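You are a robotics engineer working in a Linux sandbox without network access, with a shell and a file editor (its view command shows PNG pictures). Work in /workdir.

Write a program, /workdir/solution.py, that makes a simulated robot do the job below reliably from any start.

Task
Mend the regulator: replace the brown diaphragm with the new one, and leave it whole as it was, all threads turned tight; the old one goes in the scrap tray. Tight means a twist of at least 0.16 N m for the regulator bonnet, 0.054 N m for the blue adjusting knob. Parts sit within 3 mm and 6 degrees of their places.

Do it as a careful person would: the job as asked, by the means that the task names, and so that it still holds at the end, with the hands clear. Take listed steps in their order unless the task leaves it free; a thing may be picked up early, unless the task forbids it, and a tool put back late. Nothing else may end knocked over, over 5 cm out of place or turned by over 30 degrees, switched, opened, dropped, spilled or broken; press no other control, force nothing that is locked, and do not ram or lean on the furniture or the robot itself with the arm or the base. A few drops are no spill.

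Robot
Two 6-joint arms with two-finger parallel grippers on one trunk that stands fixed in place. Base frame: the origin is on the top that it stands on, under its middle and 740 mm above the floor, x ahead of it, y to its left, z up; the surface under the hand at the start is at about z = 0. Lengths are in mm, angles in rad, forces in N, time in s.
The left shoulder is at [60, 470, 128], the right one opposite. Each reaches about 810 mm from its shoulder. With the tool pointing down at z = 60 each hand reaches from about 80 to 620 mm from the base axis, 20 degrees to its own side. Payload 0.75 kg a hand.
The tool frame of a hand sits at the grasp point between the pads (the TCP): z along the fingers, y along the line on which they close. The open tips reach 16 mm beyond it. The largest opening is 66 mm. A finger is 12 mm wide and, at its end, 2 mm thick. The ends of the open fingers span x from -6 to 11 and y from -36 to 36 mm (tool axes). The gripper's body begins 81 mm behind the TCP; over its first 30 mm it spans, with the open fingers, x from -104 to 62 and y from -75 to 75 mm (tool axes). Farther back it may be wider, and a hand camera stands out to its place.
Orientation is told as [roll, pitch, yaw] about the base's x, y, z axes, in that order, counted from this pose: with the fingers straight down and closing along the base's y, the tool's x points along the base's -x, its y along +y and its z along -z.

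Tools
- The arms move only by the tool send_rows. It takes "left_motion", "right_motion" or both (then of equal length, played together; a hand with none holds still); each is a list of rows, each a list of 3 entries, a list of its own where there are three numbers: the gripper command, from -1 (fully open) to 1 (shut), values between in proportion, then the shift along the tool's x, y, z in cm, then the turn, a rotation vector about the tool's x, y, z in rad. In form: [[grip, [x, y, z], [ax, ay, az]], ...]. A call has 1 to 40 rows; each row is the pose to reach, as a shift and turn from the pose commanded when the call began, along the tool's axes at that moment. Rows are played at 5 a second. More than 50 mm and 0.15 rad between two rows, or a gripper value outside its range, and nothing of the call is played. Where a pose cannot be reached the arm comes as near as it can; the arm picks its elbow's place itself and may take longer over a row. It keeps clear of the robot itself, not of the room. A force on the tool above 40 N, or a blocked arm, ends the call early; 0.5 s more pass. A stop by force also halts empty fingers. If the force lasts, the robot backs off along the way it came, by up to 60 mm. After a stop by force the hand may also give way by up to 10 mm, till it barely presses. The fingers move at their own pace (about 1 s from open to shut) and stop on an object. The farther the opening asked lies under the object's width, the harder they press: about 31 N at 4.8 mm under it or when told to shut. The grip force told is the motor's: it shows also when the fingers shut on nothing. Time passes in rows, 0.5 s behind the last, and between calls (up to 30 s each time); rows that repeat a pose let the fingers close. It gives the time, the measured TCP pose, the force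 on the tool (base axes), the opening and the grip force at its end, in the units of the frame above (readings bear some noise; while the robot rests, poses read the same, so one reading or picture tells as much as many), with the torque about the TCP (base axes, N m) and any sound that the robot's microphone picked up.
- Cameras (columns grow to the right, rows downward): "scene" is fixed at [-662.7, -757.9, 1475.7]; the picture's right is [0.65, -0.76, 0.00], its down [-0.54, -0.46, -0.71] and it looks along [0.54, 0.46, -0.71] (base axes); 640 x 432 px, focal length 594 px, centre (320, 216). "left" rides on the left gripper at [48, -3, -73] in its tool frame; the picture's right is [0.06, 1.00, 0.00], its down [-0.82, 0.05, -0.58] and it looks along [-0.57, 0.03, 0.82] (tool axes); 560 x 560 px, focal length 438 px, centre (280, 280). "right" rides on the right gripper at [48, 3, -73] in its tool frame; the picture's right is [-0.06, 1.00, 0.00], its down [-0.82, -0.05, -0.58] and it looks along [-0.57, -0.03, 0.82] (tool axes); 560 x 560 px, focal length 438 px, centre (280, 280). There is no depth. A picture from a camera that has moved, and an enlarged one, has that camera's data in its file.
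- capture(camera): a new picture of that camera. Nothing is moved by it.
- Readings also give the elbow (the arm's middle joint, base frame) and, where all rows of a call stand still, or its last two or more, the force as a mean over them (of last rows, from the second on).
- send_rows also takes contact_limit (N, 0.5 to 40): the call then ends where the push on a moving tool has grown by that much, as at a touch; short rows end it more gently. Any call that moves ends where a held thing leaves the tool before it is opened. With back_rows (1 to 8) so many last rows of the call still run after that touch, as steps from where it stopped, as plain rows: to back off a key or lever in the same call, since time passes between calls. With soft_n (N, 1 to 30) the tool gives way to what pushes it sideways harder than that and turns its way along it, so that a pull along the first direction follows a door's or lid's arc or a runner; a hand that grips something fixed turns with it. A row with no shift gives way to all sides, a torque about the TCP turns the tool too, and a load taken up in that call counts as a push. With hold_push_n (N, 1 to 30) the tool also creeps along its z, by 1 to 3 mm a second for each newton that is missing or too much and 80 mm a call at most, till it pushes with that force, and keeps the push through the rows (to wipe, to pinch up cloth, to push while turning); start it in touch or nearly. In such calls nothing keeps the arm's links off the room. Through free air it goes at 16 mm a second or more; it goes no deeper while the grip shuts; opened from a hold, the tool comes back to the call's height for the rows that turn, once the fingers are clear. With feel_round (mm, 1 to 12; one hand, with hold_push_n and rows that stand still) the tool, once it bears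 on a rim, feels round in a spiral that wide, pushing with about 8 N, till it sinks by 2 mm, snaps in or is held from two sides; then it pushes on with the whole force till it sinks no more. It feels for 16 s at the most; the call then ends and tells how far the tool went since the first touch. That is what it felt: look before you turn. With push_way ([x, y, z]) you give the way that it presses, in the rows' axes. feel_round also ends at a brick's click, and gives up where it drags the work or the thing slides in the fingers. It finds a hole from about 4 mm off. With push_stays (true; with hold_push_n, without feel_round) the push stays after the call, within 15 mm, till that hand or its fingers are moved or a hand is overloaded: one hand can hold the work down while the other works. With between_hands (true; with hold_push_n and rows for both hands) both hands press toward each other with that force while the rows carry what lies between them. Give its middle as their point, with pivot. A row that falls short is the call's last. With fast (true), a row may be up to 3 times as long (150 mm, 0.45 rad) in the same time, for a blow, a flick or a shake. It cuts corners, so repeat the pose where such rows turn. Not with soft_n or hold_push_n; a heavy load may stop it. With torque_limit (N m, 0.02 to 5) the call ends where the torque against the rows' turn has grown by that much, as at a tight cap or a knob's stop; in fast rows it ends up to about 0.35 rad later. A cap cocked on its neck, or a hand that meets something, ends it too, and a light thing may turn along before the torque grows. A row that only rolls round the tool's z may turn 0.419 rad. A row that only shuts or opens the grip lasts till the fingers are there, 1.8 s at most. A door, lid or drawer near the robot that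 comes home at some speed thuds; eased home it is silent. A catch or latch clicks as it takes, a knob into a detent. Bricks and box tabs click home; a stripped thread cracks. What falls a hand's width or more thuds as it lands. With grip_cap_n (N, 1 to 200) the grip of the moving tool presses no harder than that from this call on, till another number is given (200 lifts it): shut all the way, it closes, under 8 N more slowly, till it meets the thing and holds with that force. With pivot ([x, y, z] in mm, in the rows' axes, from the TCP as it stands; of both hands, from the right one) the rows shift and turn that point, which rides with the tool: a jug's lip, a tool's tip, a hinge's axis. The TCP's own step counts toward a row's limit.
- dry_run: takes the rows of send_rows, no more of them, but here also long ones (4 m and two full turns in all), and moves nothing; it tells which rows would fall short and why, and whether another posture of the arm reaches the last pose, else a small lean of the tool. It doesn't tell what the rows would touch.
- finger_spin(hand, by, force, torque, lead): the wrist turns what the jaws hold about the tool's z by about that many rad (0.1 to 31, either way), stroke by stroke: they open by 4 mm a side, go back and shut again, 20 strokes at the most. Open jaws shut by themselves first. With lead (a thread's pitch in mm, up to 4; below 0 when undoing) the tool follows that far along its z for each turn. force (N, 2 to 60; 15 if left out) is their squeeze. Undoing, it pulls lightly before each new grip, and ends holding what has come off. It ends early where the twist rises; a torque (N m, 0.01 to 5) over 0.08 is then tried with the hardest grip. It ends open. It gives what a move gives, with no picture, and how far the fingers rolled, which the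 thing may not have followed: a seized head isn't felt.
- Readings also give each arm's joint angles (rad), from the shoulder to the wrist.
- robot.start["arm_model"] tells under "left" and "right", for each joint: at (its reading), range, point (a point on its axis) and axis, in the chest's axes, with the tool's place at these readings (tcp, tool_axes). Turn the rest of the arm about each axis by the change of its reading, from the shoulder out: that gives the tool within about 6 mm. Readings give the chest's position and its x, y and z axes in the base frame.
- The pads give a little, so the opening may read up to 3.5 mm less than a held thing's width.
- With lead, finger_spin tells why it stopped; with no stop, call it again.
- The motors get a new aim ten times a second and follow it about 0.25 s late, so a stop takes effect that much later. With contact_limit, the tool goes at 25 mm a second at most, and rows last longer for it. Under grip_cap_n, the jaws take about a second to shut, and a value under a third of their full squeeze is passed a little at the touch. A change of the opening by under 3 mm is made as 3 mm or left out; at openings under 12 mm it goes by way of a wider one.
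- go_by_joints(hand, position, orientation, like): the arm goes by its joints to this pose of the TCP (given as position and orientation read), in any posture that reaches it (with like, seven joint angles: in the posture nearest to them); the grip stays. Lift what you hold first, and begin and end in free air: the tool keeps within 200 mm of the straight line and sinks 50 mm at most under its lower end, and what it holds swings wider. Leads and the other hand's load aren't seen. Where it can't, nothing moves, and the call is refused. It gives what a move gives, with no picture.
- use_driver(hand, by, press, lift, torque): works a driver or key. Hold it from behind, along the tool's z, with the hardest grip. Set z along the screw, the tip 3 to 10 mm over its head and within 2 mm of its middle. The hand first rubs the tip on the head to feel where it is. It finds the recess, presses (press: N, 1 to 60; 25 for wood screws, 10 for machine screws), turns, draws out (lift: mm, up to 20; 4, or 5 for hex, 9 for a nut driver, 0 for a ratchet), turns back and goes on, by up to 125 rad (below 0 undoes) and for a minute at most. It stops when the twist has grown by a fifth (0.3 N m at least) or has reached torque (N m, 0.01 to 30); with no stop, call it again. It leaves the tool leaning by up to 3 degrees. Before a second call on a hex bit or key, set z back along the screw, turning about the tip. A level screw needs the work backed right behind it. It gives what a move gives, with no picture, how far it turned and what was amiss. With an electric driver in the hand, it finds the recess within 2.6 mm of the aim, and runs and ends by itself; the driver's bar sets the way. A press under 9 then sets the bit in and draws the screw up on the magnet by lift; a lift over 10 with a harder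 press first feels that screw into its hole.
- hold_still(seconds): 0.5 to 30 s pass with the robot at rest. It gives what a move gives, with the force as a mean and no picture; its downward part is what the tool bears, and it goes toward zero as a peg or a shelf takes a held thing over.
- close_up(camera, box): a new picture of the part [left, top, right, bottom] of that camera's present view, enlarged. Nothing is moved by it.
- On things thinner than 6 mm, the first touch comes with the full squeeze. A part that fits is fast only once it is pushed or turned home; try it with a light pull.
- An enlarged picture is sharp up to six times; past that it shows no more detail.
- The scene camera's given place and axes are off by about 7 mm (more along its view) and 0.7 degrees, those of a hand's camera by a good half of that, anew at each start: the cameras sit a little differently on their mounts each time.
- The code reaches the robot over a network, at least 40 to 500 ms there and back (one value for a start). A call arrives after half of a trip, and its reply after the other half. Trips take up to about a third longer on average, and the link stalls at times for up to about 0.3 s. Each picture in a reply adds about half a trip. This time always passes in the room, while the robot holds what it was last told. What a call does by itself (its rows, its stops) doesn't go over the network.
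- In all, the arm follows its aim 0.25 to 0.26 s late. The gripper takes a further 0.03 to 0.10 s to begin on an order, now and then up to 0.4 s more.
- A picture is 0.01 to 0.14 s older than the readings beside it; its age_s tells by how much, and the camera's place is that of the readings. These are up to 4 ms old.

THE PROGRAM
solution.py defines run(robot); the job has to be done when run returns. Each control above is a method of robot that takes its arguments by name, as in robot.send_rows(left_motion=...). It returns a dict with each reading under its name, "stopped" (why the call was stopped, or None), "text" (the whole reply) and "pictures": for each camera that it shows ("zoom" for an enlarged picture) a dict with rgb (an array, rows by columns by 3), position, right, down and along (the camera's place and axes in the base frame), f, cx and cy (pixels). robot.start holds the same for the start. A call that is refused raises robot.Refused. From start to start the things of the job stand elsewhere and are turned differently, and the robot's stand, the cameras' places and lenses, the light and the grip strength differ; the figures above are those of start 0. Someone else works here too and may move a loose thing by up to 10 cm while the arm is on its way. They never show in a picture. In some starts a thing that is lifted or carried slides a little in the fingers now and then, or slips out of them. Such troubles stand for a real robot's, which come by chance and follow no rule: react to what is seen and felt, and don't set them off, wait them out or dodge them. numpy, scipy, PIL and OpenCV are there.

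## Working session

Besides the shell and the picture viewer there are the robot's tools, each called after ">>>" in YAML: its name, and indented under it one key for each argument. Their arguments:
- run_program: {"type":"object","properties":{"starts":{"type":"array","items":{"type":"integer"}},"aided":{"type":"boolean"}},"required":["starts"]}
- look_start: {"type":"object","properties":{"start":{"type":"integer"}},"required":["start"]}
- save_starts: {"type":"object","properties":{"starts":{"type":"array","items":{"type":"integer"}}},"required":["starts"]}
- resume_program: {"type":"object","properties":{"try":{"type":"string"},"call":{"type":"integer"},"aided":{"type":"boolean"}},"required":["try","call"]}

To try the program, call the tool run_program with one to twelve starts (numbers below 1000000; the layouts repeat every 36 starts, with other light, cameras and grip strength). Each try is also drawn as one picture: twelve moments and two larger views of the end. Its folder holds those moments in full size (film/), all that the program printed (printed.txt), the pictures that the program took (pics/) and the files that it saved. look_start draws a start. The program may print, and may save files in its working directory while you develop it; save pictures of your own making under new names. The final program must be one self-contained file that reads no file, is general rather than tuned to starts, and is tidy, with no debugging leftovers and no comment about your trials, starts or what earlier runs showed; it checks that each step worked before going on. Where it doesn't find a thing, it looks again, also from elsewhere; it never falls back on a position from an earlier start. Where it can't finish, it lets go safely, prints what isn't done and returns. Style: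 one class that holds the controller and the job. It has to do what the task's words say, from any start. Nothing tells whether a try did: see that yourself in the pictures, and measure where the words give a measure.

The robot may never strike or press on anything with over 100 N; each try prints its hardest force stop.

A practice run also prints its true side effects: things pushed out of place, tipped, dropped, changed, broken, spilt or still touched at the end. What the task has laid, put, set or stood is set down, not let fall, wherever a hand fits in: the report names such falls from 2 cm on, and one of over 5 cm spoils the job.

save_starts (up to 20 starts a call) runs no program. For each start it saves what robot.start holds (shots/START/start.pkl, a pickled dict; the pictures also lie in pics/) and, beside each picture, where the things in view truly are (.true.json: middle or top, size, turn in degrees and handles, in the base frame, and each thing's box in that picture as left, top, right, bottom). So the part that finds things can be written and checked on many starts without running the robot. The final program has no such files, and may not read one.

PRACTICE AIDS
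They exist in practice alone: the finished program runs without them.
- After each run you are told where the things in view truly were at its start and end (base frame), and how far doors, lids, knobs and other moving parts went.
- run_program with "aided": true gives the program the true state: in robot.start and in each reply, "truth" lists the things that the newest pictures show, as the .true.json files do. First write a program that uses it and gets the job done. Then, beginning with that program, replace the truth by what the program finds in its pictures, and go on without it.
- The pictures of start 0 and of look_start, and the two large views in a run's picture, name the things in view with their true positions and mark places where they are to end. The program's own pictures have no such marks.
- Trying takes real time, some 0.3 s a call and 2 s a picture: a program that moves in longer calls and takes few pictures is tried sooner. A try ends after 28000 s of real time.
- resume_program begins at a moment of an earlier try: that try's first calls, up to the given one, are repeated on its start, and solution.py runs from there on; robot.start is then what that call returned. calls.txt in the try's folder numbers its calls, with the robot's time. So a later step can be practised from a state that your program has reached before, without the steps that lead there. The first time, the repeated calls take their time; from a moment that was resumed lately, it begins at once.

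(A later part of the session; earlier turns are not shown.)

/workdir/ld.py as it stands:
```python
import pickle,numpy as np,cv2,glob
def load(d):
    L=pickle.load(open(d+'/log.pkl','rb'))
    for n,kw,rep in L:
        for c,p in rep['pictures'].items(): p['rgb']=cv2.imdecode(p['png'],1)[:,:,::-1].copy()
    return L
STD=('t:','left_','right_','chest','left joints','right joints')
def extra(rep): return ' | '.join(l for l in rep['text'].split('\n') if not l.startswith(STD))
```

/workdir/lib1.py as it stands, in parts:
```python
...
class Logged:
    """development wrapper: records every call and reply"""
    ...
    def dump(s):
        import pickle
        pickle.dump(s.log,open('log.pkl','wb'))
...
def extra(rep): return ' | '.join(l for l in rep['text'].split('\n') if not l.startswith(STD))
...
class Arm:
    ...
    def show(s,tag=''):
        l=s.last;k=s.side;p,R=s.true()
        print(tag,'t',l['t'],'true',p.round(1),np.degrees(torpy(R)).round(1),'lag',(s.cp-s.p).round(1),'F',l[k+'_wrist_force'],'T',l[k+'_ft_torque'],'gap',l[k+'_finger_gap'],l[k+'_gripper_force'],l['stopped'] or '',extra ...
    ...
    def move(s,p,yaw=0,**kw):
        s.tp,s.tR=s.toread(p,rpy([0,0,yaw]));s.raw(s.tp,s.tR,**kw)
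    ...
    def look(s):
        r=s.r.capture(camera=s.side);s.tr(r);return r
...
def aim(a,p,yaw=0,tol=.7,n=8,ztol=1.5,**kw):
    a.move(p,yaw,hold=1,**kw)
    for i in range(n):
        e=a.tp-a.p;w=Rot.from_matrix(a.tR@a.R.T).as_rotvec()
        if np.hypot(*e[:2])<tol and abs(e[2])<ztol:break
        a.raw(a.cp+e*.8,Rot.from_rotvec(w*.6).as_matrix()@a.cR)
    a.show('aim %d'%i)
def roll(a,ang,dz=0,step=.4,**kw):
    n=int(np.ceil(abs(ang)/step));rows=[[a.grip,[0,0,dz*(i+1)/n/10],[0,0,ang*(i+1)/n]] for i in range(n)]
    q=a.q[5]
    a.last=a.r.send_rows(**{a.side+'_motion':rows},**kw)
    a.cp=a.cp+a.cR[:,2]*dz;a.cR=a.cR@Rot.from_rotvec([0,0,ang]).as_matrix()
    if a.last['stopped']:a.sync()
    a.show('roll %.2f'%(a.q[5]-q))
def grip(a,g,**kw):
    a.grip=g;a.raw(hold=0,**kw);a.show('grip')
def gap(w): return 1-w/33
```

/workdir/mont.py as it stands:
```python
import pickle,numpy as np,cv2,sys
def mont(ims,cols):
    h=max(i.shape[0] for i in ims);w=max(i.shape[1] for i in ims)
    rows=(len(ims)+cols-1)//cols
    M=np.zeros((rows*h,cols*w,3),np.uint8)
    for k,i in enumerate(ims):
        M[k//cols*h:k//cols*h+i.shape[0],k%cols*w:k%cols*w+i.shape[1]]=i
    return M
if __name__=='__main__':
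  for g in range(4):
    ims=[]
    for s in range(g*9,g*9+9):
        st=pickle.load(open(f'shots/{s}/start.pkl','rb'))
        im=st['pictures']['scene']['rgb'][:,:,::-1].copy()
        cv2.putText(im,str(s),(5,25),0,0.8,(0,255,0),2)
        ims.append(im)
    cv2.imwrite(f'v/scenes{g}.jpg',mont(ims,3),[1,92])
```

```bash
cd /workdir; cat $(ls -d runs/* | tail -1)/printed.txt | cut -c1-330 | grep -v 'new diaph\|bonnet'
```

```text
aim 7 t 18.5 true [299.3 270.  174.6] [   0.1    0.  -137.3] lag [-36.1  -0.4  16.8] F [9.0, -7.2, 3.7] T [0.02, 0.18, 0.03] gap 65.9 0.1  
aim 5 t 25.1 true [299.7 269.8 144.2] [  -0.2    0.1 -137.6] lag [-27.4  -0.9  17.1] F [9.4, -6.8, 1.7] T [0.14, 0.33, 0.03] gap 65.9 0.0  
grip t 27.1 true [299.6 270.5 143.9] [   0.1    0.1 -137.6] lag [-27.3  -1.6  17.4] F [8.4, -6.0, 3.3] T [0.14, 0.34, 0.0] gap 41.0 14.3  
roll 4.20 t 30.2 true [299.5 271.  144.6] [ -0.3   0.2 103.3] lag [-27.5  -2.1  17.6] F [4.7, -3.1, 0.6] T [-0.05, 0.08, -0.01] gap 41.0 13.7  
      blue adjusting knob [300.0, 270.0, 130.0] [42.0, 42.0, 40.0] yaw 151.0 tilt 0 [110.0, 150.0]
grip t 31.8 true [298.8 270.  144.6] [ -0.1   0.3 103.6] lag [-26.8  -1.1  17.6] F [3.1, -2.8, -0.4] T [0.0, -0.14, 0.01] gap 53.8 0.0  
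roll -4.20 t 34.8 true [298.1 269.9 144.5] [   0.2   -0.1 -137. ] lag [-26.1  -1.   17.7] F [3.4, -3.7, 0.7] T [0.01, 0.16, 0.0] gap 53.8 0.0  
grip t 36.4 true [298.7 270.1 144. ] [   0.4   -0.1 -137.2] lag [-26.7  -1.2  18.2] F [4.7, -4.3, -0.1] T [0.18, 0.24, 0.0] gap 40.6 13.2  
roll 4.19 t 39.5 true [299.5 271.8 144.6] [ -0.3   0.1 102.8] lag [-27.8  -2.9  18.6] F [-0.5, 1.3, -3.0] T [-0.03, -0.41, -0.01] gap 40.6 13.7  
      blue adjusting knob [300.0, 270.0, 131.0] [42.0, 42.0, 40.0] yaw 31.0 tilt 0 [111.0, 151.0]
grip t 41.0 true [298.6 270.8 145. ] [ -0.    0.3 103.3] lag [-26.9  -1.9  18.2] F [-0.9, 1.3, -4.1] T [-0.11, -0.29, -0.04] gap 53.8 0.0  
roll -4.19 t 44.0 true [298.6 270.6 145.2] [   0.3   -0.1 -137. ] lag [-26.9  -1.7  18. ] F [6.8, -4.9, 1.3] T [0.17, 0.28, 0.0] gap 53.8 0.0  
grip t 45.6 true [299.2 270.3 145. ] [   0.5   -0.1 -137.2] lag [-27.5  -1.4  18.2] F [7.6, -5.2, 0.4] T [0.2, 0.38, -0.02] gap 40.3 13.4  
roll 4.18 t 48.5 true [299.4 271.1 146. ] [ -0.4   0.2 102.5] lag [-27.9  -2.1  18.1] F [1.3, -0.6, -5.1] T [0.01, -0.5, -0.07] gap 40.3 13.0  
      blue adjusting knob [300.0, 270.0, 132.0] [42.0, 42.0, 40.0] yaw -89.0 tilt 0 [112.0, 152.0]
grip t 50.1 true [298.9 271.1 146.1] [ -0.2   0.1 103.3] lag [-27.4  -2.1  18. ] F [2.8, -1.2, -2.4] T [-0.22, -0.2, 0.03] gap 54.4 0.1  
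roll -4.19 t 53.1 true [298.2 271.5 146.6] [   0.1   -0.  -136.5] lag [-26.7  -2.5  17.5] F [1.8, -0.1, -0.5] T [0.13, 0.27, -0.02] gap 54.4 0.0  
grip t 54.7 true [299.1 270.1 146.5] [   0.5    0.1 -137.3] lag [-27.6  -1.1  17.6] F [4.8, -2.9, -0.3] T [0.24, 0.39, 0.0] gap 40.6 13.8  
roll 4.19 t 57.9 true [299.7 271.2 147.4] [ -0.4   0.4 103.1] lag [-28.5  -2.2  17.7] F [3.6, -0.5, -0.4] T [-0.14, -0.24, 0.01] gap 40.6 14.2  
      blue adjusting knob [300.0, 270.0, 133.0] [42.0, 42.0, 40.0] yaw 152.0 tilt 0 [113.0, 153.0]
grip t 59.5 true [299.4 271.  147.4] [ -0.4   0.3 103.4] lag [-28.2  -2.   17.7] F [3.0, -1.7, -1.2] T [-0.21, -0.13, 0.02] gap 53.8 0.1  
roll -4.19 t 62.5 true [298.5 271.2 147.5] [   0.3    0.1 -137. ] lag [-27.3  -2.2  17.6] F [5.6, -3.9, 1.2] T [0.13, 0.13, -0.04] gap 53.8 0.1  
grip t 64.1 true [298.5 269.9 147.5] [   0.5    0.  -137.2] lag [-27.3  -0.9  17.6] F [3.4, -3.2, -0.1] T [0.14, 0.26, 0.04] gap 40.6 13.6  
roll 4.18 t 67.0 true [299.2 271.6 148.1] [ -0.3   0.2 102.8] lag [-28.3  -2.6  18. ] F [1.6, -0.5, 1.0] T [0.0, -0.33, -0.01] gap 40.6 13.6  
      blue adjusting knob [300.0, 270.0, 134.0] [42.0, 42.0, 40.0] yaw 30.0 tilt 0 [114.0, 154.0]
grip t 68.8 true [298.8 271.3 148.2] [ -0.3   0.3 103.5] lag [-27.9  -2.3  17.9] F [3.9, -2.5, -2.0] T [-0.19, -0.05, 0.02] gap 53.8 0.0  
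roll -4.20 t 71.7 true [297.9 270.8 148.5] [   0.1   -0.  -137.1] lag [-26.9  -1.8  17.6] F [-0.7, 0.1, -0.3] T [0.09, 0.19, 0.0] gap 53.8 0.1  
grip t 73.3 true [298.7 270.1 148.7] [   0.5    0.1 -137.3] lag [-27.8  -1.1  17.4] F [4.7, -3.3, 0.3] T [0.22, 0.43, 0.03] gap 40.6 14.0  
roll 4.19 t 76.2 true [299.6 271.3 149.8] [ -0.4   0.1 103.1] lag [-28.9  -2.2  17.2] F [1.2, -1.8, 0.2] T [0.04, -0.24, 0.0] gap 40.3 13.7  
      blue adjusting knob [300.0, 270.0, 135.0] [42.0, 42.0, 40.0] yaw -89.0 tilt 0 [115.0, 155.0]
grip t 77.9 true [298.6 270.5 149.9] [ -0.3   0.4 103.3] lag [-27.9  -1.4  17.1] F [3.6, -2.4, -1.3] T [-0.19, -0.11, 0.02] gap 54.4 0.1  
roll -4.19 t 80.8 true [299.3 271.2 149.9] [   0.4    0.1 -136.9] lag [-28.6  -2.1  17.1] F [2.0, -1.4, -0.8] T [0.06, 0.0, -0.03] gap 54.4 0.0  
grip t 82.4 true [299.2 270.9 150. ] [   0.5    0.2 -137.1] lag [-28.5  -1.8  17. ] F [0.4, -0.3, -0.3] T [-0.11, -0.07, 0.02] gap 40.6 13.9  
roll 4.19 t 85.6 true [299.2 270.9 150.2] [ -0.3   0.3 103. ] lag [-28.8  -1.8  17.8] F [2.0, -1.1, -0.4] T [-0.02, 0.08, 0.01] gap 40.6 13.6  
      blue adjusting knob [300.0, 270.0, 135.0] [42.0, 42.0, 40.0] yaw 151.0 tilt 0 [115.0, 155.0]
grip t 87.2 true [299.3 270.9 150.3] [ -0.3   0.3 103.1] lag [-28.9  -1.8  17.7] F [0.9, 0.6, -1.2] T [-0.15, -0.09, 0.0] gap 53.8 0.0  
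roll -4.19 t 90.2 true [298.4 271.  150.5] [   0.3   -0.  -137. ] lag [-28.   -1.9  17.5] F [1.0, -0.4, -2.0] T [-0.13, -0.13, -0.03] gap 53.8 0.0  
grip t 91.7 true [298.8 270.7 150.9] [   0.4   -0.  -137.3] lag [-28.4  -1.6  17.1] F [3.4, -3.2, 0.1] T [0.0, 0.14, 0.04] gap 40.6 13.8  
roll 4.20 t 94.9 true [299.5 270.9 151.1] [ -0.4   0.4 103.4] lag [-29.4  -1.8  17.8] F [4.3, -1.8, 0.5] T [-0.02, 0.02, -0.01] gap 40.6 13.6  
      blue adjusting knob [300.0, 270.0, 135.0] [42.0, 42.0, 40.0] yaw 32.0 tilt 0 [115.0, 155.0]
grip t 96.5 true [299.2 270.7 151.1] [ -0.4   0.4 103.5] lag [-29.1  -1.6  17.8] F [4.1, -1.9, -0.5] T [-0.12, -0.07, 0.02] gap 53.8 0.0  
roll -4.19 t 99.5 true [298.2 270.9 151.4] [   0.3   -0.  -136.8] lag [-28.1  -1.8  17.5] F [2.9, -3.4, 0.1] T [0.17, 0.25, -0.01] gap 53.8 0.0  
```

```bash
cd /workdir; cat >> lib1.py <<'E'
_f=open('dbg.txt','w')
import builtins
def print(*a): builtins.print(*a,file=_f,flush=True)
E
python3 -c "
from ld import *
from mont import mont
L=load('runs/008_start8')
for i,(n,kw,rep) in enumerate(L[:8]): print(i,n,extra(rep))
ims=[list(r['pictures'].values())[0]['rgb'][:,:,::-1] for n,k,r in L if n in('capture','close_up')]
cv2.imwrite('v/a.jpg',mont([ims[0],ims[1],ims[-1]],3),[1,90])
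"; tail -5 runs/008_start8/calls.txt
```

```text
0 start 
1 send_rows 
2 send_rows left hand out of reach, approached as far as the arm can: row 4 (row 4: the arm would meet the robot's body; short by 9.0 mm and 0.105 rad)
3 capture taken
4 close_up 2.00 times; it has an f, cx and cy of its own
5 send_rows 
6 send_rows 
7 send_rows 
55 91.7 s send_rows
56 94.9 s send_rows
57 95.2 s capture
58 96.5 s send_rows
59 99.5 s send_rows
```

View /workdir/v/a.jpg

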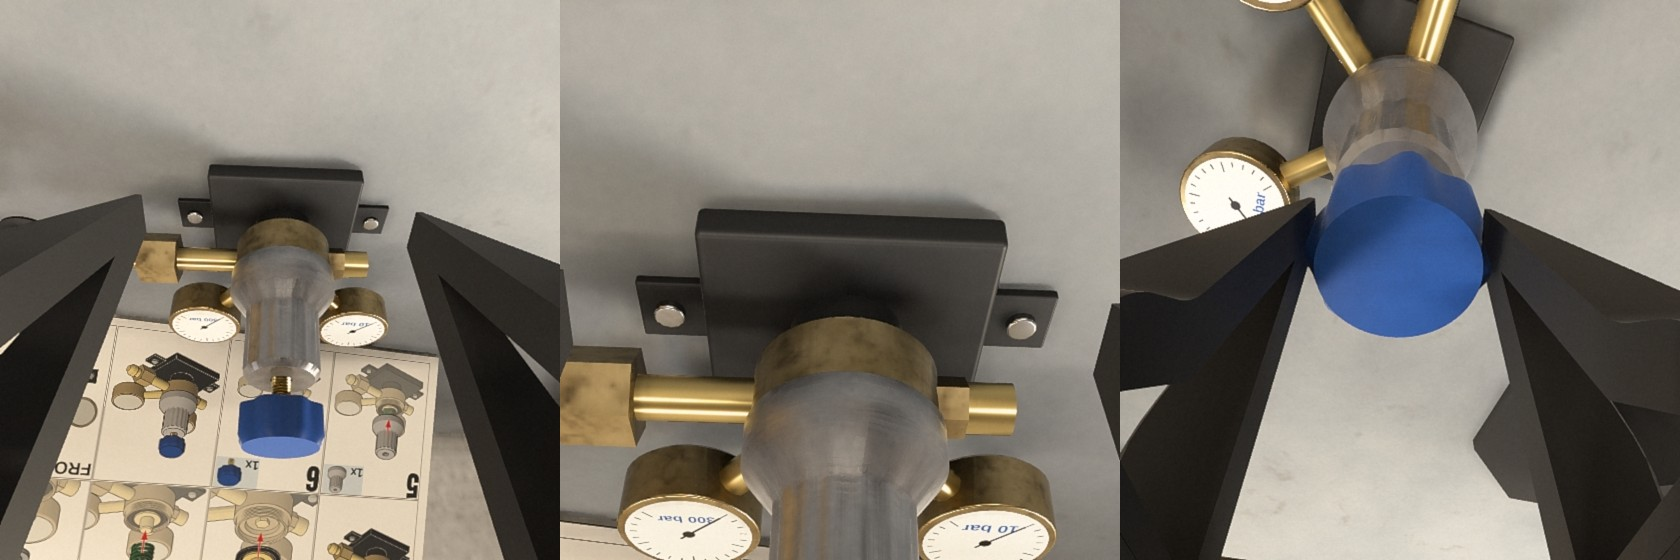

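```bash
cd /workdir; cat lib1.py > solution.py; cat >> solution.py <<'E'
def run(robot):
    robot=Logged(robot)
    a=Arm(robot,[1.28,0.13,0.32,-2.77,-0.77,0.53])
    try:
        a.grip=-1
        aim(a,[300,270,146],-2.4)
        aim(a,[300,270,106],-2.4,step=10);a.look()
        grip(a,1,grip_cap_n=20);a.look()
        roll(a,-.5,step=.1,torque_limit=.5);a.look()
        roll(a,-3.7,dz=-1.0,torque_limit=.5);a.look()
    finally: robot.dump()
E
cat > last.sh <<'E'
cd /workdir; d=$(ls -d runs/* | tail -1); echo $d; cut -c1-${W:-300} $d/dbg.txt
E
```

```text
(no output)
```

>>> resume_program:
  try: "008_start8"
  call: 34
  aided: true

```text
start 8: the program ran to its end; ended at 69 s after 13 calls; force stops 0; side effects: reg bonnet is still touched; picture: runs/009_start8/film.png
truly, at the start (base frame, mm): new diaphragm middle [332.0, 93.0, 9.0], turned -124.0 degrees; regulator bonnet middle [300.0, 270.0, 84.0], turned -90.0 degrees; blue adjusting knob middle [300.0, 270.0, 129.0], turned -90.0 degrees; scrap tray top [214.0, 51.0, 4.0], turned -91.0 degrees; leaflet middle [545.0, 211.0, 133.0], turned -101.0 degrees; red hose plug middle [418.0, -410.0, 9.0], turned -90.0 degrees; red hose middle [325.0, -337.0, 5.0]; red hose plug middle [418.0, -265.0, 9.0], turned -90.0 degrees; scrap tray middle [214.0, 51.0, 15.0], turned -91.0 degrees; blue hose plug middle [418.0, -205.0, 9.0], turned -90.0 degrees; hose chart middle [680.0, -500.0, 148.0], turned -90.0 degrees
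truly, at the end (base frame, mm): new diaphragm middle [332.0, 93.0, 9.0], turned -124.0 degrees; regulator bonnet middle [300.0, 270.0, 85.0], turned 147.0 degrees; blue adjusting knob middle [300.0, 270.0, 133.0], turned 148.0 degrees; scrap tray top [214.0, 51.0, 4.0], turned -91.0 degrees; leaflet middle [545.0, 211.0, 133.0], turned -101.0 degrees; scrap tray middle [214.0, 51.0, 15.0], turned -91.0 degrees; red hose plug middle [418.0, -410.0, 9.0], turned -90.0 degrees; red hose middle [325.0, -337.0, 5.0]; red hose plug middle [418.0, -265.0, 9.0], turned -90.0 degrees; blue hose plug middle [418.0, -205.0, 9.0], turned -90.0 degrees; hose chart middle [680.0, -500.0, 148.0], turned -90.0 degrees
```

```bash
cd /workdir; bash last.sh | grep -v 'new diaph'
```

```text
runs/009_start8
aim 2 t 56.2 true [299.5 270.1 146.1] [   0.1    0.  -137.7] lag [ 2.5 -1.2 -0.9] F [-6.9, 6.7, -3.3] T [-0.06, 0.07, 0.02] gap 65.9 0.1  
aim 2 t 60.1 true [299.7 269.6 104.8] [   0.1    0.  -138.1] lag [-1.4  2.7 -3.5] F [-0.6, -0.1, 2.8] T [0.01, 0.04, -0.02] gap 65.9 0.1  
      regulator bonnet [300.0, 270.0, 84.0] [59.0, 59.0, 64.0] yaw -90.0 tilt 0 [52.0, 116.0]
      blue adjusting knob [300.0, 270.0, 132.0] [42.0, 42.0, 40.0] yaw -89.0 tilt 0 [112.0, 152.0]
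grip t 62.3 true [299.1 270.1 104.2] [  -0.2    0.  -137.6] lag [-0.7  2.2 -2.9] F [-1.4, 1.6, 5.6] T [-0.11, -0.24, 0.03] gap 38.4 19.0  
      regulator bonnet [300.0, 270.0, 84.0] [59.0, 59.0, 64.0] yaw -90.0 tilt 0 [52.0, 116.0]
      blue adjusting knob [300.0, 270.0, 132.0] [42.0, 42.0, 40.0] yaw -89.0 tilt 0 [112.0, 152.0]
roll 0.49 t 64.9 true [299.2 269.6 104.2] [  -0.     0.1 -109.8] lag [-0.8  2.7 -2.9] F [1.8, -1.2, 4.4] T [0.3, 0.45, -0.14] gap 38.4 17.7  
      regulator bonnet [300.0, 270.0, 84.0] [59.0, 59.0, 64.0] yaw -65.0 tilt 0 [52.0, 116.0]
      blue adjusting knob [300.0, 270.0, 132.0] [42.0, 42.0, 40.0] yaw -64.0 tilt 0 [112.0, 152.0]
roll 3.70 t 68.0 true [299.4 271.2 105. ] [  0.1  -0.3 102.6] lag [-1.   1.2 -2.7] F [-0.4, 0.3, 3.6] T [-0.12, -0.14, -0.07] gap 38.4 18.0  
      regulator bonnet [300.0, 270.0, 85.0] [59.0, 59.0, 64.0] yaw 147.0 tilt 0 [53.0, 117.0]
      blue adjusting knob [300.0, 270.0, 133.0] [42.0, 42.0, 40.0] yaw 148.0 tilt 0 [113.0, 153.0]
```

```bash
cd /workdir; cat lib1.py > solution.py; cat >> solution.py <<'E'
def run(robot):
    robot=Logged(robot)
    a=Arm(robot,[1.28,0.13,0.32,-2.77,-0.77,0.53])
    try:
        for k in range(7):
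            grip(a,gap(54))
            roll(a,4.2)
            grip(a,1,grip_cap_n=20)
            roll(a,-4.2,dz=-1.0,torque_limit=.6);a.look()
    finally: robot.dump()
E
tail -2 runs/009_start8/calls.txt
```

```text
46 68.0 s send_rows
47 68.3 s capture
```

>>> resume_program:
  try: "009_start8"
  call: 47
  aided: true

```text
start 8: the program ran to its end; ended at 133 s after 35 calls; force stops 0; side effects: reg bonnet is still touched; picture: runs/010_start8/film.png
truly, at the start (base frame, mm): new diaphragm middle [332.0, 93.0, 9.0], turned -124.0 degrees; regulator bonnet middle [300.0, 270.0, 84.0], turned -90.0 degrees; blue adjusting knob middle [300.0, 270.0, 129.0], turned -90.0 degrees; scrap tray top [214.0, 51.0, 4.0], turned -91.0 degrees; leaflet middle [545.0, 211.0, 133.0], turned -101.0 degrees; red hose plug middle [418.0, -410.0, 9.0], turned -90.0 degrees; red hose middle [325.0, -337.0, 5.0]; red hose plug middle [418.0, -265.0, 9.0], turned -90.0 degrees; scrap tray middle [214.0, 51.0, 15.0], turned -91.0 degrees; blue hose plug middle [418.0, -205.0, 9.0], turned -90.0 degrees; hose chart middle [680.0, -500.0, 148.0], turned -90.0 degrees
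truly, at the end (base frame, mm): new diaphragm middle [332.0, 93.0, 9.0], turned -124.0 degrees; regulator bonnet middle [300.0, 270.0, 89.0], turned 27.0 degrees; blue adjusting knob middle [300.0, 270.0, 137.0], turned 28.0 degrees; scrap tray top [214.0, 51.0, 4.0], turned -91.0 degrees; leaflet middle [545.0, 211.0, 133.0], turned -101.0 degrees; scrap tray middle [214.0, 51.0, 15.0], turned -91.0 degrees; red hose plug middle [418.0, -410.0, 9.0], turned -90.0 degrees; red hose middle [325.0, -337.0, 5.0]; red hose plug middle [418.0, -265.0, 9.0], turned -90.0 degrees; blue hose plug middle [418.0, -205.0, 9.0], turned -90.0 degrees; hose chart middle [680.0, -500.0, 148.0], turned -90.0 degrees
```

```bash
cd /workdir; bash last.sh | grep -v 'new diaph\|^grip\|^roll -'; tail -1 $(ls -d runs/* | tail -1)/calls.txt
```

```text
runs/010_start8
roll 4.18 t 77.3 true [299.7 270.2 105.6] [  0.2  -0.  102.3] lag [-0.4  0.9  0.1] F [0.3, -0.2, 2.8] T [0.13, 0.24, -0.09] gap 38.4 19.0  
      regulator bonnet [300.0, 270.0, 86.0] [59.0, 59.0, 64.0] yaw 27.0 tilt 0 [54.0, 118.0]
      blue adjusting knob [300.0, 270.0, 134.0] [42.0, 42.0, 40.0] yaw 28.0 tilt 0 [114.0, 154.0]
roll 4.19 t 86.5 true [299.7 269.4 106.1] [ -0.    0.1 102.5] lag [-0.4  1.7  0.7] F [1.9, -0.9, -6.7] T [0.13, 0.2, -0.05] gap 38.4 19.2  
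      regulator bonnet [300.0, 270.0, 87.0] [59.0, 59.0, 64.0] yaw -93.0 tilt 0 [55.0, 119.0]
      blue adjusting knob [300.0, 270.0, 135.0] [42.0, 42.0, 40.0] yaw -92.0 tilt 0 [115.0, 155.0]
roll 4.18 t 95.7 true [299.4 270.1 106.8] [  0.1   0.  102.3] lag [0.  1.1 1. ] F [-0.2, 0.2, -3.7] T [0.13, 0.25, -0.06] gap 38.4 19.2  
      regulator bonnet [300.0, 270.0, 88.0] [59.0, 59.0, 64.0] yaw 146.0 tilt 0 [56.0, 120.0]
      blue adjusting knob [300.0, 270.0, 136.0] [42.0, 42.0, 40.0] yaw 147.0 tilt 0 [116.0, 156.0]
roll 4.19 t 104.8 true [299.2 270.3 107.5] [  0.1  -0.2 102.6] lag [0.2 0.9 1.3] F [1.6, -1.7, -2.4] T [0.03, 0.01, 0.02] gap 38.4 18.8  
      regulator bonnet [300.0, 270.0, 88.0] [59.0, 59.0, 64.0] yaw 27.0 tilt 0 [56.0, 120.0]
      blue adjusting knob [299.0, 270.0, 136.0] [42.0, 42.0, 40.0] yaw 28.0 tilt 0 [116.0, 156.0]
roll 4.18 t 114.1 true [299.3 270.4 107.8] [  0.2  -0.2 102.6] lag [0.2 0.8 2. ] F [-1.2, 0.2, -1.1] T [-0.21, -0.38, 0.03] gap 38.4 18.7  
      regulator bonnet [300.0, 270.0, 88.0] [59.0, 59.0, 64.0] yaw -93.0 tilt 0 [56.0, 121.0]
      blue adjusting knob [300.0, 270.0, 136.0] [42.0, 42.0, 40.0] yaw -92.0 tilt 0 [116.0, 157.0]
roll 4.19 t 123.3 true [299.6 270.7 108.3] [  0.2  -0.2 102.7] lag [-0.1  0.6  2.4] F [1.0, 0.2, -3.1] T [-0.25, -0.34, 0.03] gap 38.4 18.4  
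      regulator bonnet [300.0, 271.0, 89.0] [59.0, 59.0, 64.0] yaw 147.0 tilt 1 [56.0, 121.0]
      blue adjusting knob [300.0, 271.0, 137.0] [42.0, 42.0, 40.0] yaw 148.0 tilt 1 [116.0, 157.0]
roll 4.18 t 132.6 true [299.2 270.2 109. ] [  0.2  -0.2 102.5] lag [0.3 1.1 2.7] F [-4.0, 1.8, -3.8] T [-0.22, -0.31, -0.03] gap 38.4 18.8  
      regulator bonnet [300.0, 270.0, 89.0] [59.0, 59.0, 64.0] yaw 27.0 tilt 0 [56.0, 121.0]
      blue adjusting knob [300.0, 270.0, 137.0] [42.0, 42.0, 40.0] yaw 28.0 tilt 0 [116.0, 157.0]
82 132.9 s capture
```

```bash
cd /workdir; cat lib1.py > solution.py; cat >> solution.py <<'E'
def run(robot):
    robot=Logged(robot)
    a=Arm(robot,[1.28,0.13,0.32,-2.77,-0.77,0.53])
    try:
        roll(a,1.79);a.look()
        for z in(120,135,150,170):
            aim(a,[300,270,z],0,step=6,n=2);a.look()
        a.move([200,200,170]);a.look()
        aim(a,[200,200,65]);a.look()
        a.move([200,200,48],step=4);a.show();a.look()
        grip(a,-1);a.look()
        a.move([200,200,130],step=15);a.look()
        a.move([200,200,170]);a.move([260,270,170]);a.move([240,270,130]);a.look()
        robot.close_up(camera='left',box=[160,100,400,340])
        a.move([300,270,140]);a.look()
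        robot.close_up(camera='left',box=[160,40,400,280])
        robot.close_up(camera='scene',box=[300,200,400,300])
    finally: robot.dump()
E
cat > pics.py <<'E'
import sys,glob
from ld import *
from mont import mont
d=sys.argv[1] if sys.argv[1]!='last' else sorted(glob.glob('runs/*'))[-1]
L=load(d)
ims=[(i,list(r['pictures'].values())[0]['rgb'][:,:,::-1].copy()) for i,(n,k,r) in enumerate(L) if n in('capture','close_up')]
sc=float(sys.argv[2]);cols=int(sys.argv[3])
if len(sys.argv)>4: ims=eval('ims'+sys.argv[4]) if sys.argv[4][0]=='[' else [m for m in ims if m[0] in eval(sys.argv[4]+',')]
o=[]
for i,m in ims:
    m=cv2.resize(m,None,fx=sc,fy=sc,interpolation=cv2.INTER_AREA if sc<1 else cv2.INTER_CUBIC);cv2.putText(m,str(i),(4,18),0,.6,(0,255,0),2);o.append(m)
cv2.imwrite('v/a.jpg',mont(o,cols),[1,90]);print(len(o))
E
```

```text
(no output)
```

>>> resume_program:
  try: "010_start8"
  call: 82
  aided: true

```text
start 8: the program ran to its end; ended at 180 s after 45 calls; force stops 12, the hardest at 58 N; side effects: none; picture: runs/011_start8/film.png
truly, at the start (base frame, mm): new diaphragm middle [332.0, 93.0, 9.0], turned -124.0 degrees; regulator bonnet middle [300.0, 270.0, 84.0], turned -90.0 degrees; blue adjusting knob middle [300.0, 270.0, 129.0], turned -90.0 degrees; scrap tray top [214.0, 51.0, 4.0], turned -91.0 degrees; leaflet middle [545.0, 211.0, 133.0], turned -101.0 degrees; red hose plug middle [418.0, -410.0, 9.0], turned -90.0 degrees; red hose middle [325.0, -337.0, 5.0]; red hose plug middle [418.0, -265.0, 9.0], turned -90.0 degrees; scrap tray middle [214.0, 51.0, 15.0], turned -91.0 degrees; blue hose plug middle [418.0, -205.0, 9.0], turned -90.0 degrees; hose chart middle [680.0, -500.0, 148.0], turned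 -90.0 degrees
truly, at the end (base frame, mm): new diaphragm middle [332.0, 93.0, 9.0], turned -124.0 degrees; regulator bonnet middle [300.0, 270.0, 88.0], turned -55.0 degrees; blue adjusting knob middle [300.0, 270.0, 136.0], turned 5.0 degrees; scrap tray top [214.0, 51.0, 4.0], turned -91.0 degrees; leaflet middle [545.0, 211.0, 133.0], turned -101.0 degrees; scrap tray middle [214.0, 51.0, 15.0], turned -91.0 degrees; red hose plug middle [418.0, -410.0, 9.0], turned -90.0 degrees; red hose middle [325.0, -337.0, 5.0]; red hose plug middle [418.0, -265.0, 9.0], turned -90.0 degrees; blue hose plug middle [418.0, -205.0, 9.0], turned -90.0 degrees; hose chart middle [680.0, -500.0, 148.0], turned -90.0 degrees
```

```bash
cd /workdir; bash last.sh | grep -v 'new diaph\|knob'; tail -1 $(ls -d runs/* | tail -1)/calls.txt; python3 pics.py last .7 5
```

```text
runs/011_start8
roll -1.77 t 134.8 true [299.3 270.4 108.7] [0.2 0.3 1.3] lag [ 0.  -0.1  0.3] F [0.3, -1.2, -6.6] T [-0.38, -0.28, 0.08] gap 38.4 19.1  
      regulator bonnet [300.0, 270.0, 88.0] [59.0, 59.0, 64.0] yaw -74.0 tilt 0 [56.0, 120.0]
aim 1 t 138.6 true [297.8 270.4 118.7] [ 0.6  0.9 -0.2] lag [ 6.1 -0.9 11.3] F [3.2, -4.6, -18.4] T [-0.19, 0.06, 0.04] gap 38.4 18.9  
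      regulator bonnet [300.0, 270.0, 88.0] [59.0, 59.0, 64.0] yaw -76.0 tilt 0 [56.0, 120.0]
aim 1 t 142.4 true [296.6 270.4 127.5] [ 0.9  1.8 -0.4] lag [ 5.4 -0.4 14.3] F [1.6, -4.7, -18.2] T [-0.25, -0.14, 0.07] gap 38.7 19.6  stops so far: 1, the hardest at 47 N
      regulator bonnet [300.0, 270.0, 88.0] [59.0, 59.0, 64.0] yaw -76.0 tilt 0 [56.0, 120.0]
aim 1 t 146.9 true [295.6 271.1 134.2] [ 1.6  2.1 -0.4] lag [ 3.5 -0.8 12.6] F [-2.0, 0.9, -26.2] T [0.09, -0.26, 0.0] gap 36.5 19.8  stops so far: 2, the hardest at 52 N
      regulator bonnet [300.0, 270.0, 88.0] [59.0, 59.0, 64.0] yaw -76.0 tilt 0 [56.0, 120.0]
aim 1 t 151.0 true [294.9 271.2 134.5] [ 3.   2.6 -0.8] lag [0. 0. 0.] F [2.3, -2.6, 0.3] T [0.72, 0.1, -0.06] gap 36.5 19.2 stopped in row 1 (left hand): the force on the tool passed its limit at 58 N (the readings are from after the stop); the commanded pose is now the measured one stops so far: 5
      regulator bonnet [300.0, 270.0, 88.0] [59.0, 59.0, 64.0] yaw -76.0 tilt 0 [56.0, 120.0]
      regulator bonnet [300.0, 270.0, 88.0] [59.0, 59.0, 64.0] yaw -76.0 tilt 0 [56.0, 120.0]
aim 7 t 165.8 true [203.  202.3  66.9] [-0.3 -1.3  1.5] lag [-3.2 -1.1 -2.9] F [0.0, 1.0, 4.5] T [0.3, 0.06, -0.05] gap 0.0 19.2  stops so far: 12, the hardest at 58 N
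      regulator bonnet [300.0, 270.0, 88.0] [59.0, 59.0, 64.0] yaw -55.0 tilt 0 [56.0, 120.0]
 t 167.8 true [202.2 197.6  52.9] [-0.6 -0.4 -0. ] lag [-2.2  2.3 -4.9] F [-0.3, -2.8, 4.2] T [0.29, 0.11, -0.07] gap 0.0 19.2  stops so far: 12, the hardest at 58 N
      regulator bonnet [300.0, 270.0, 88.0] [59.0, 59.0, 64.0] yaw -55.0 tilt 0 [56.0, 120.0]
grip t 169.9 true [202.4 198.4  51.4] [-0.5 -0.4 -0.1] lag [-2.4  1.5 -3.4] F [0.9, -1.2, 2.7] T [0.05, 0.14, 0.02] gap 65.6 0.1  stops so far: 12, the hardest at 58 N
      regulator bonnet [300.0, 270.0, 88.0] [59.0, 59.0, 64.0] yaw -55.0 tilt 0 [56.0, 120.0]
      regulator bonnet [300.0, 270.0, 88.0] [59.0, 59.0, 64.0] yaw -55.0 tilt 0 [56.0, 120.0]
      regulator bonnet [300.0, 270.0, 88.0] [59.0, 59.0, 64.0] yaw -55.0 tilt 0 [56.0, 120.0]
      regulator bonnet [300.0, 270.0, 88.0] [59.0, 59.0, 64.0] yaw -55.0 tilt 0 [56.0, 120.0]
127 180.0 s close_up
15
```

View /workdir/v/a.jpg

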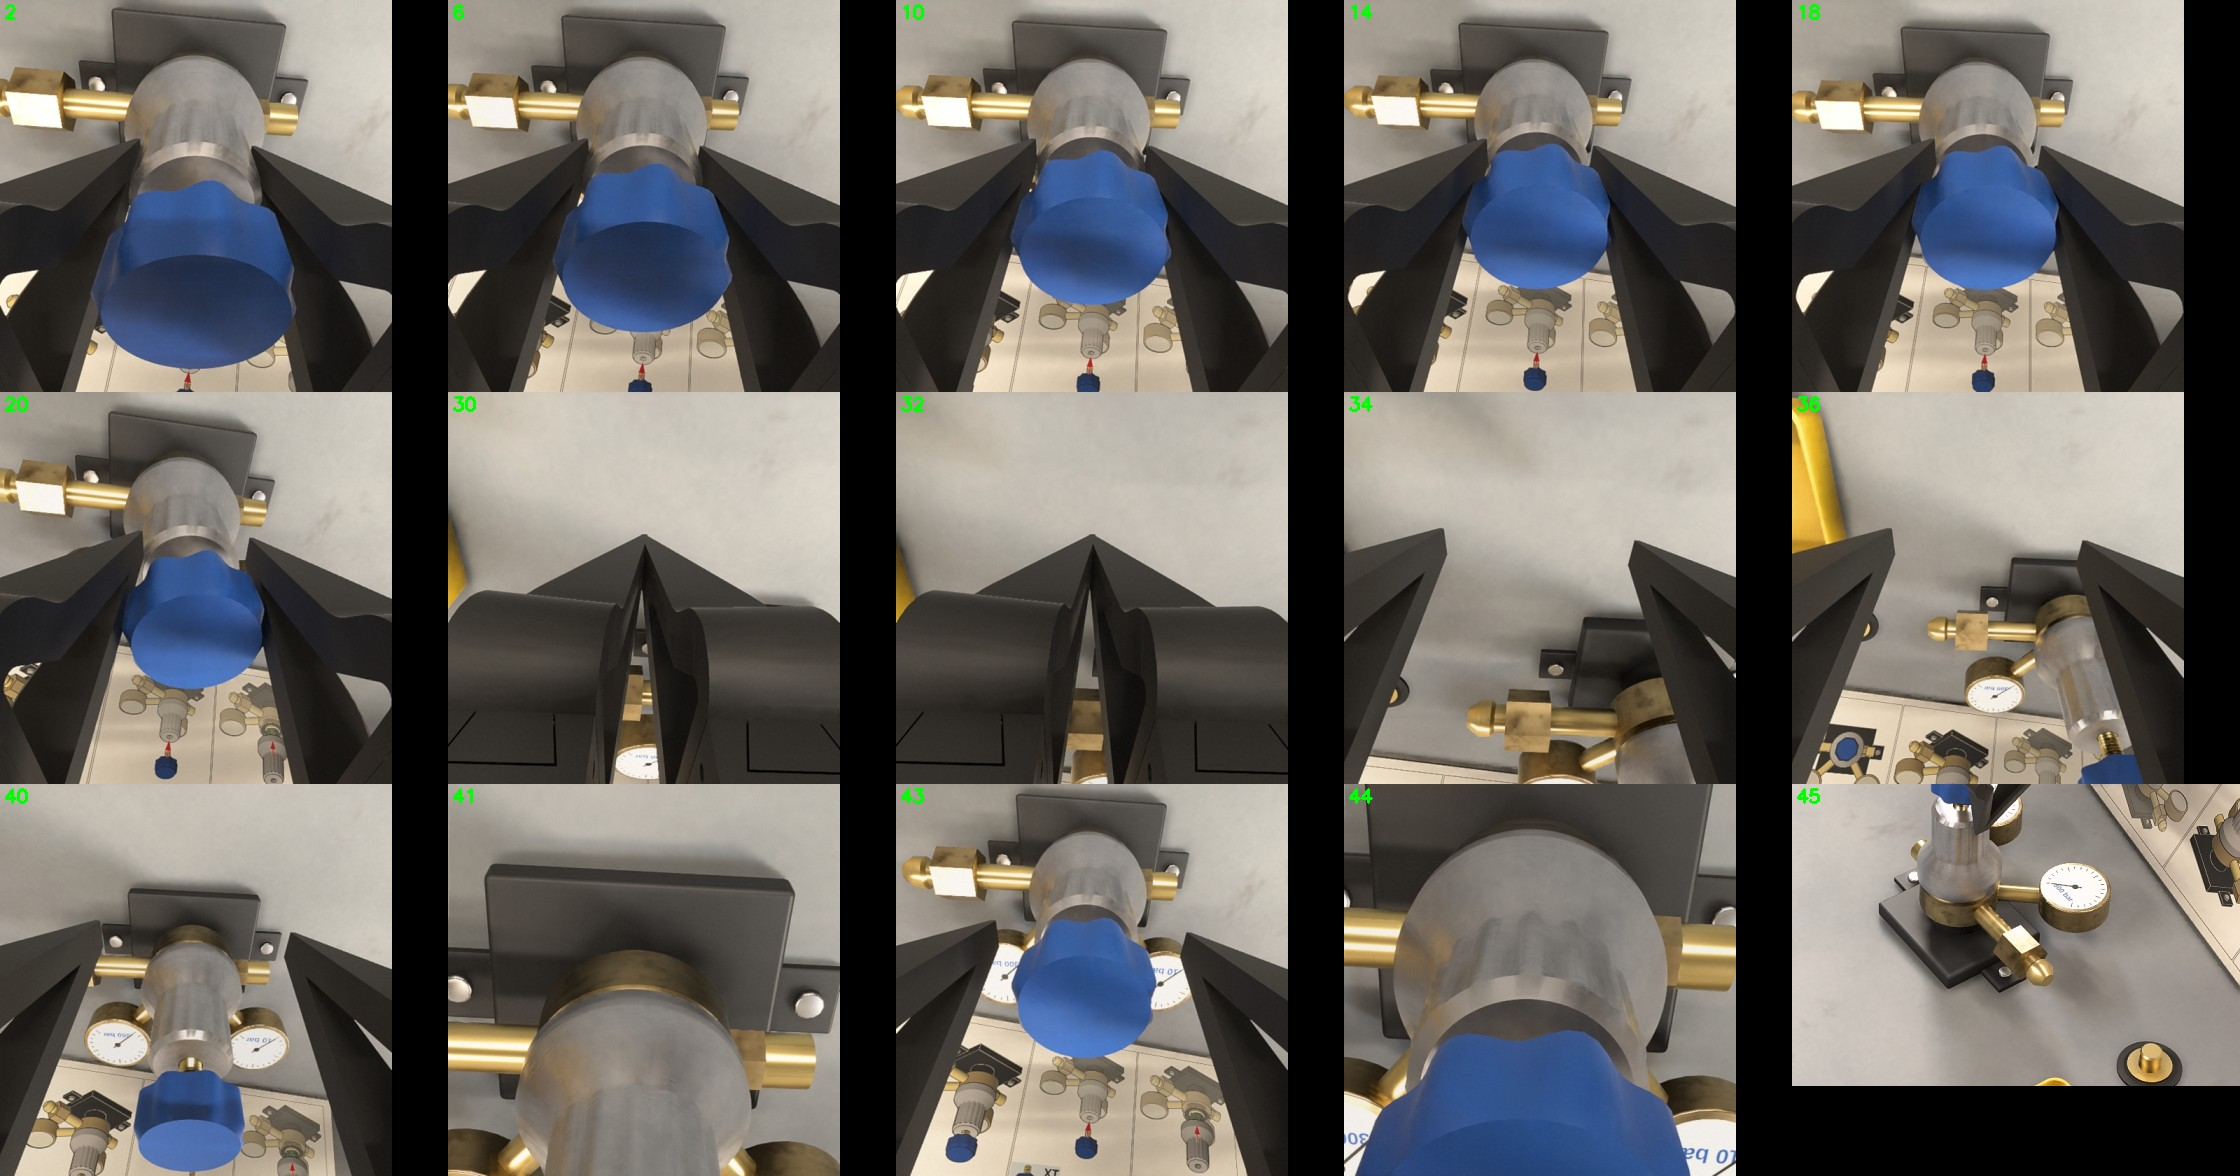

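```bash
cd /workdir; sed -i 's/        roll(a,1.79);a.look()/        grip(a,gap(54));roll(a,3.0);grip(a,1);roll(a,-1.21);a.look()/' solution.py
```

```text
(no output)
```

>>> resume_program:
  try: "010_start8"
  call: 82
  aided: true

```text
start 8: the program ran to its end; ended at 175 s after 41 calls; force stops 0; side effects: none; picture: runs/012_start8/film.png
truly, at the start (base frame, mm): new diaphragm middle [332.0, 93.0, 9.0], turned -124.0 degrees; regulator bonnet middle [300.0, 270.0, 84.0], turned -90.0 degrees; blue adjusting knob middle [300.0, 270.0, 129.0], turned -90.0 degrees; scrap tray top [214.0, 51.0, 4.0], turned -91.0 degrees; leaflet middle [545.0, 211.0, 133.0], turned -101.0 degrees; red hose plug middle [418.0, -410.0, 9.0], turned -90.0 degrees; red hose middle [325.0, -337.0, 5.0]; red hose plug middle [418.0, -265.0, 9.0], turned -90.0 degrees; scrap tray middle [214.0, 51.0, 15.0], turned -91.0 degrees; blue hose plug middle [418.0, -205.0, 9.0], turned -90.0 degrees; hose chart middle [680.0, -500.0, 148.0], turned -90.0 degrees
truly, at the end (base frame, mm): new diaphragm middle [332.0, 93.0, 9.0], turned -124.0 degrees; green spring middle [300.0, 270.0, 77.0], turned -90.0 degrees; spring button middle [300.0, 270.0, 97.0], turned -90.0 degrees; regulator bonnet middle [206.0, 198.0, 32.0], turned 97.0 degrees; blue adjusting knob middle [206.0, 198.0, 80.0], turned 98.0 degrees; brown diaphragm middle [300.0, 270.0, 66.0], turned -90.0 degrees; scrap tray top [214.0, 51.0, 4.0], turned -91.0 degrees; leaflet middle [545.0, 211.0, 133.0], turned -101.0 degrees; scrap tray middle [214.0, 51.0, 15.0], turned -91.0 degrees; red hose plug middle [418.0, -410.0, 9.0], turned -90.0 degrees; red hose middle [325.0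, -337.0, 5.0]; red hose plug middle [418.0, -265.0, 9.0], turned -90.0 degrees; blue hose plug middle [418.0, -205.0, 9.0], turned -90.0 degrees; hose chart middle [680.0, -500.0, 148.0], turned -90.0 degrees
```

```bash
cd /workdir; bash last.sh | grep -v 'new diaph\|knob'; tail -1 $(ls -d runs/* | tail -1)/calls.txt; python3 pics.py last .7 5
```

```text
runs/012_start8
grip t 134.2 true [298.9 271.  109.2] [  0.4  -0.4 103. ] lag [ 0.5 -0.6 -0.1] F [-0.1, -0.3, 0.3] T [0.04, 0.18, -0.03] gap 54.4 0.1  
roll -2.99 t 136.7 true [298.8 272.  109.5] [ -0.3   0.6 -68.1] lag [ 0.7 -1.6 -0.3] F [0.4, -0.4, -1.7] T [-0.01, -0.05, 0.01] gap 54.4 0.1  
grip t 138.3 true [299.  272.1 109.6] [ -0.2   0.7 -68.5] lag [ 0.5 -1.7 -0.4] F [-0.6, 0.7, 0.2] T [-0.18, -0.17, 0.05] gap 39.0 18.3  
roll 1.20 t 139.9 true [298.  270.5 109.6] [0.4 0.6 0.1] lag [ 1.5 -0.1 -0.5] F [-3.4, 1.3, -0.6] T [0.04, 0.01, -0.04] gap 39.0 18.4  
      regulator bonnet [300.0, 270.0, 88.0] [59.0, 59.0, 64.0] yaw 96.0 tilt 0 [56.0, 121.0]
aim 1 t 143.6 true [299.4 270.3 119.8] [0.3 0.3 0.4] lag [ 4.1 -1.7  5.8] F [1.4, -0.5, -8.9] T [-0.24, -0.15, 0.1] gap 39.0 18.3  
      regulator bonnet [302.0, 270.0, 99.0] [59.0, 59.0, 64.0] yaw 97.0 tilt 1 [66.0, 131.0]
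aim 1 t 146.4 true [299.6 270.3 133.8] [0.4 0.6 0.5] lag [ 2.5 -2.3  7. ] F [0.7, -0.9, -9.6] T [-0.12, -0.3, 0.0] gap 39.0 18.0  
      regulator bonnet [302.0, 270.0, 113.0] [59.0, 59.0, 64.0] yaw 97.0 tilt 1 [80.0, 145.0]
aim 1 t 150.1 true [299.2 270.  149.9] [ 0.2  0.3 -0. ] lag [ 3.3 -1.5  7.8] F [2.3, -1.3, -5.8] T [0.27, 0.22, -0.02] gap 39.0 18.4  
      regulator bonnet [301.0, 269.0, 129.0] [59.0, 59.0, 64.0] yaw 96.0 tilt 1 [96.0, 161.0]
      brown diaphragm [300.0, 270.0, 66.0] [44.0, 44.0, 18.0] yaw -90.0 tilt 0 [57.0, 75.0]
aim 1 t 154.0 true [300.6 270.1 170.6] [0.3 0.3 0.2] lag [ 2.4 -2.   6.5] F [1.1, -1.0, -8.7] T [-0.24, -0.16, 0.03] gap 39.0 18.1  
      regulator bonnet [302.0, 269.0, 149.0] [59.0, 59.0, 64.0] yaw 96.0 tilt 1 [117.0, 182.0]
      brown diaphragm [300.0, 270.0, 66.0] [44.0, 44.0, 18.0] yaw -90.0 tilt 0 [57.0, 75.0]
      regulator bonnet [203.0, 199.0, 147.0] [59.0, 59.0, 64.0] yaw 97.0 tilt 2 [114.0, 180.0]
aim 2 t 160.5 true [200.3 199.6  64.5] [0.1 0.1 0.1] lag [-1.1  1.9 -2.3] F [1.0, -3.5, 1.4] T [0.11, -0.01, -0.04] gap 39.0 17.7  
      regulator bonnet [203.0, 198.0, 43.0] [59.0, 59.0, 64.0] yaw 96.0 tilt 1 [10.0, 75.0]
      brown diaphragm [300.0, 270.0, 66.0] [44.0, 44.0, 18.0] yaw -90.0 tilt 0 [57.0, 75.0]
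 t 162.5 true [202.6 199.   53.5] [-0.1 -0.3  0.5] lag [-2.5  1.  -5.5] F [2.8, -3.5, 9.4] T [0.29, 0.19, -0.02] gap 39.0 18.0  
      regulator bonnet [206.0, 198.0, 32.0] [59.0, 59.0, 64.0] yaw 97.0 tilt 0 [0.0, 64.0]
      brown diaphragm [300.0, 270.0, 66.0] [44.0, 44.0, 18.0] yaw -90.0 tilt 0 [57.0, 75.0]
grip t 164.1 true [203.  198.7  53. ] [-0.2 -0.6  0.6] lag [-3.   1.2 -5. ] F [1.9, -2.5, 5.6] T [0.25, 0.22, 0.04] gap 65.9 0.1  
      green spring [300.0, 270.0, 77.0] [26.0, 26.0, 32.0] yaw -90.0 tilt 0 [61.0, 93.0]
      regulator bonnet [206.0, 198.0, 32.0] [59.0, 59.0, 64.0] yaw 97.0 tilt 0 [0.0, 64.0]
      brown diaphragm [300.0, 270.0, 66.0] [44.0, 44.0, 18.0] yaw -90.0 tilt 0 [57.0, 75.0]
      green spring [300.0, 270.0, 77.0] [26.0, 26.0, 32.0] yaw -90.0 tilt 0 [61.0, 93.0]
      spring button [300.0, 270.0, 97.0] [26.0, 26.0, 20.0] yaw -90.0 tilt 0 [87.0, 107.0]
      regulator bonnet [206.0, 198.0, 32.0] [59.0, 59.0, 64.0] yaw 97.0 tilt 0 [0.0, 64.0]
      brown diaphragm [300.0, 270.0, 66.0] [44.0, 44.0, 18.0] yaw -90.0 tilt 0 [57.0, 75.0]
      green spring [300.0, 270.0, 77.0] [26.0, 26.0, 32.0] yaw -90.0 tilt 0 [61.0, 93.0]
      spring button [300.0, 270.0, 97.0] [26.0, 26.0, 20.0] yaw -90.0 tilt 0 [87.0, 107.0]
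      regulator bonnet [206.0, 198.0, 32.0] [59.0, 59.0, 64.0] yaw 97.0 tilt 0 [0.0, 64.0]
      brown diaphragm [300.0, 270.0, 66.0] [44.0, 44.0, 18.0] yaw -90.0 tilt 0 [57.0, 75.0]
      green spring [300.0, 270.0, 77.0] [26.0, 26.0, 32.0] yaw -90.0 tilt 0 [61.0, 93.0]
      spring button [300.0, 270.0, 97.0] [26.0, 26.0, 20.0] yaw -90.0 tilt 0 [87.0, 107.0]
      regulator bonnet [206.0, 198.0, 32.0] [59.0, 59.0, 64.0] yaw 97.0 tilt 0 [0.0, 64.0]
      brown diaphragm [300.0, 270.0, 66.0] [44.0, 44.0, 18.0] yaw -90.0 tilt 0 [57.0, 75.0]
123 174.4 s close_up
15
```

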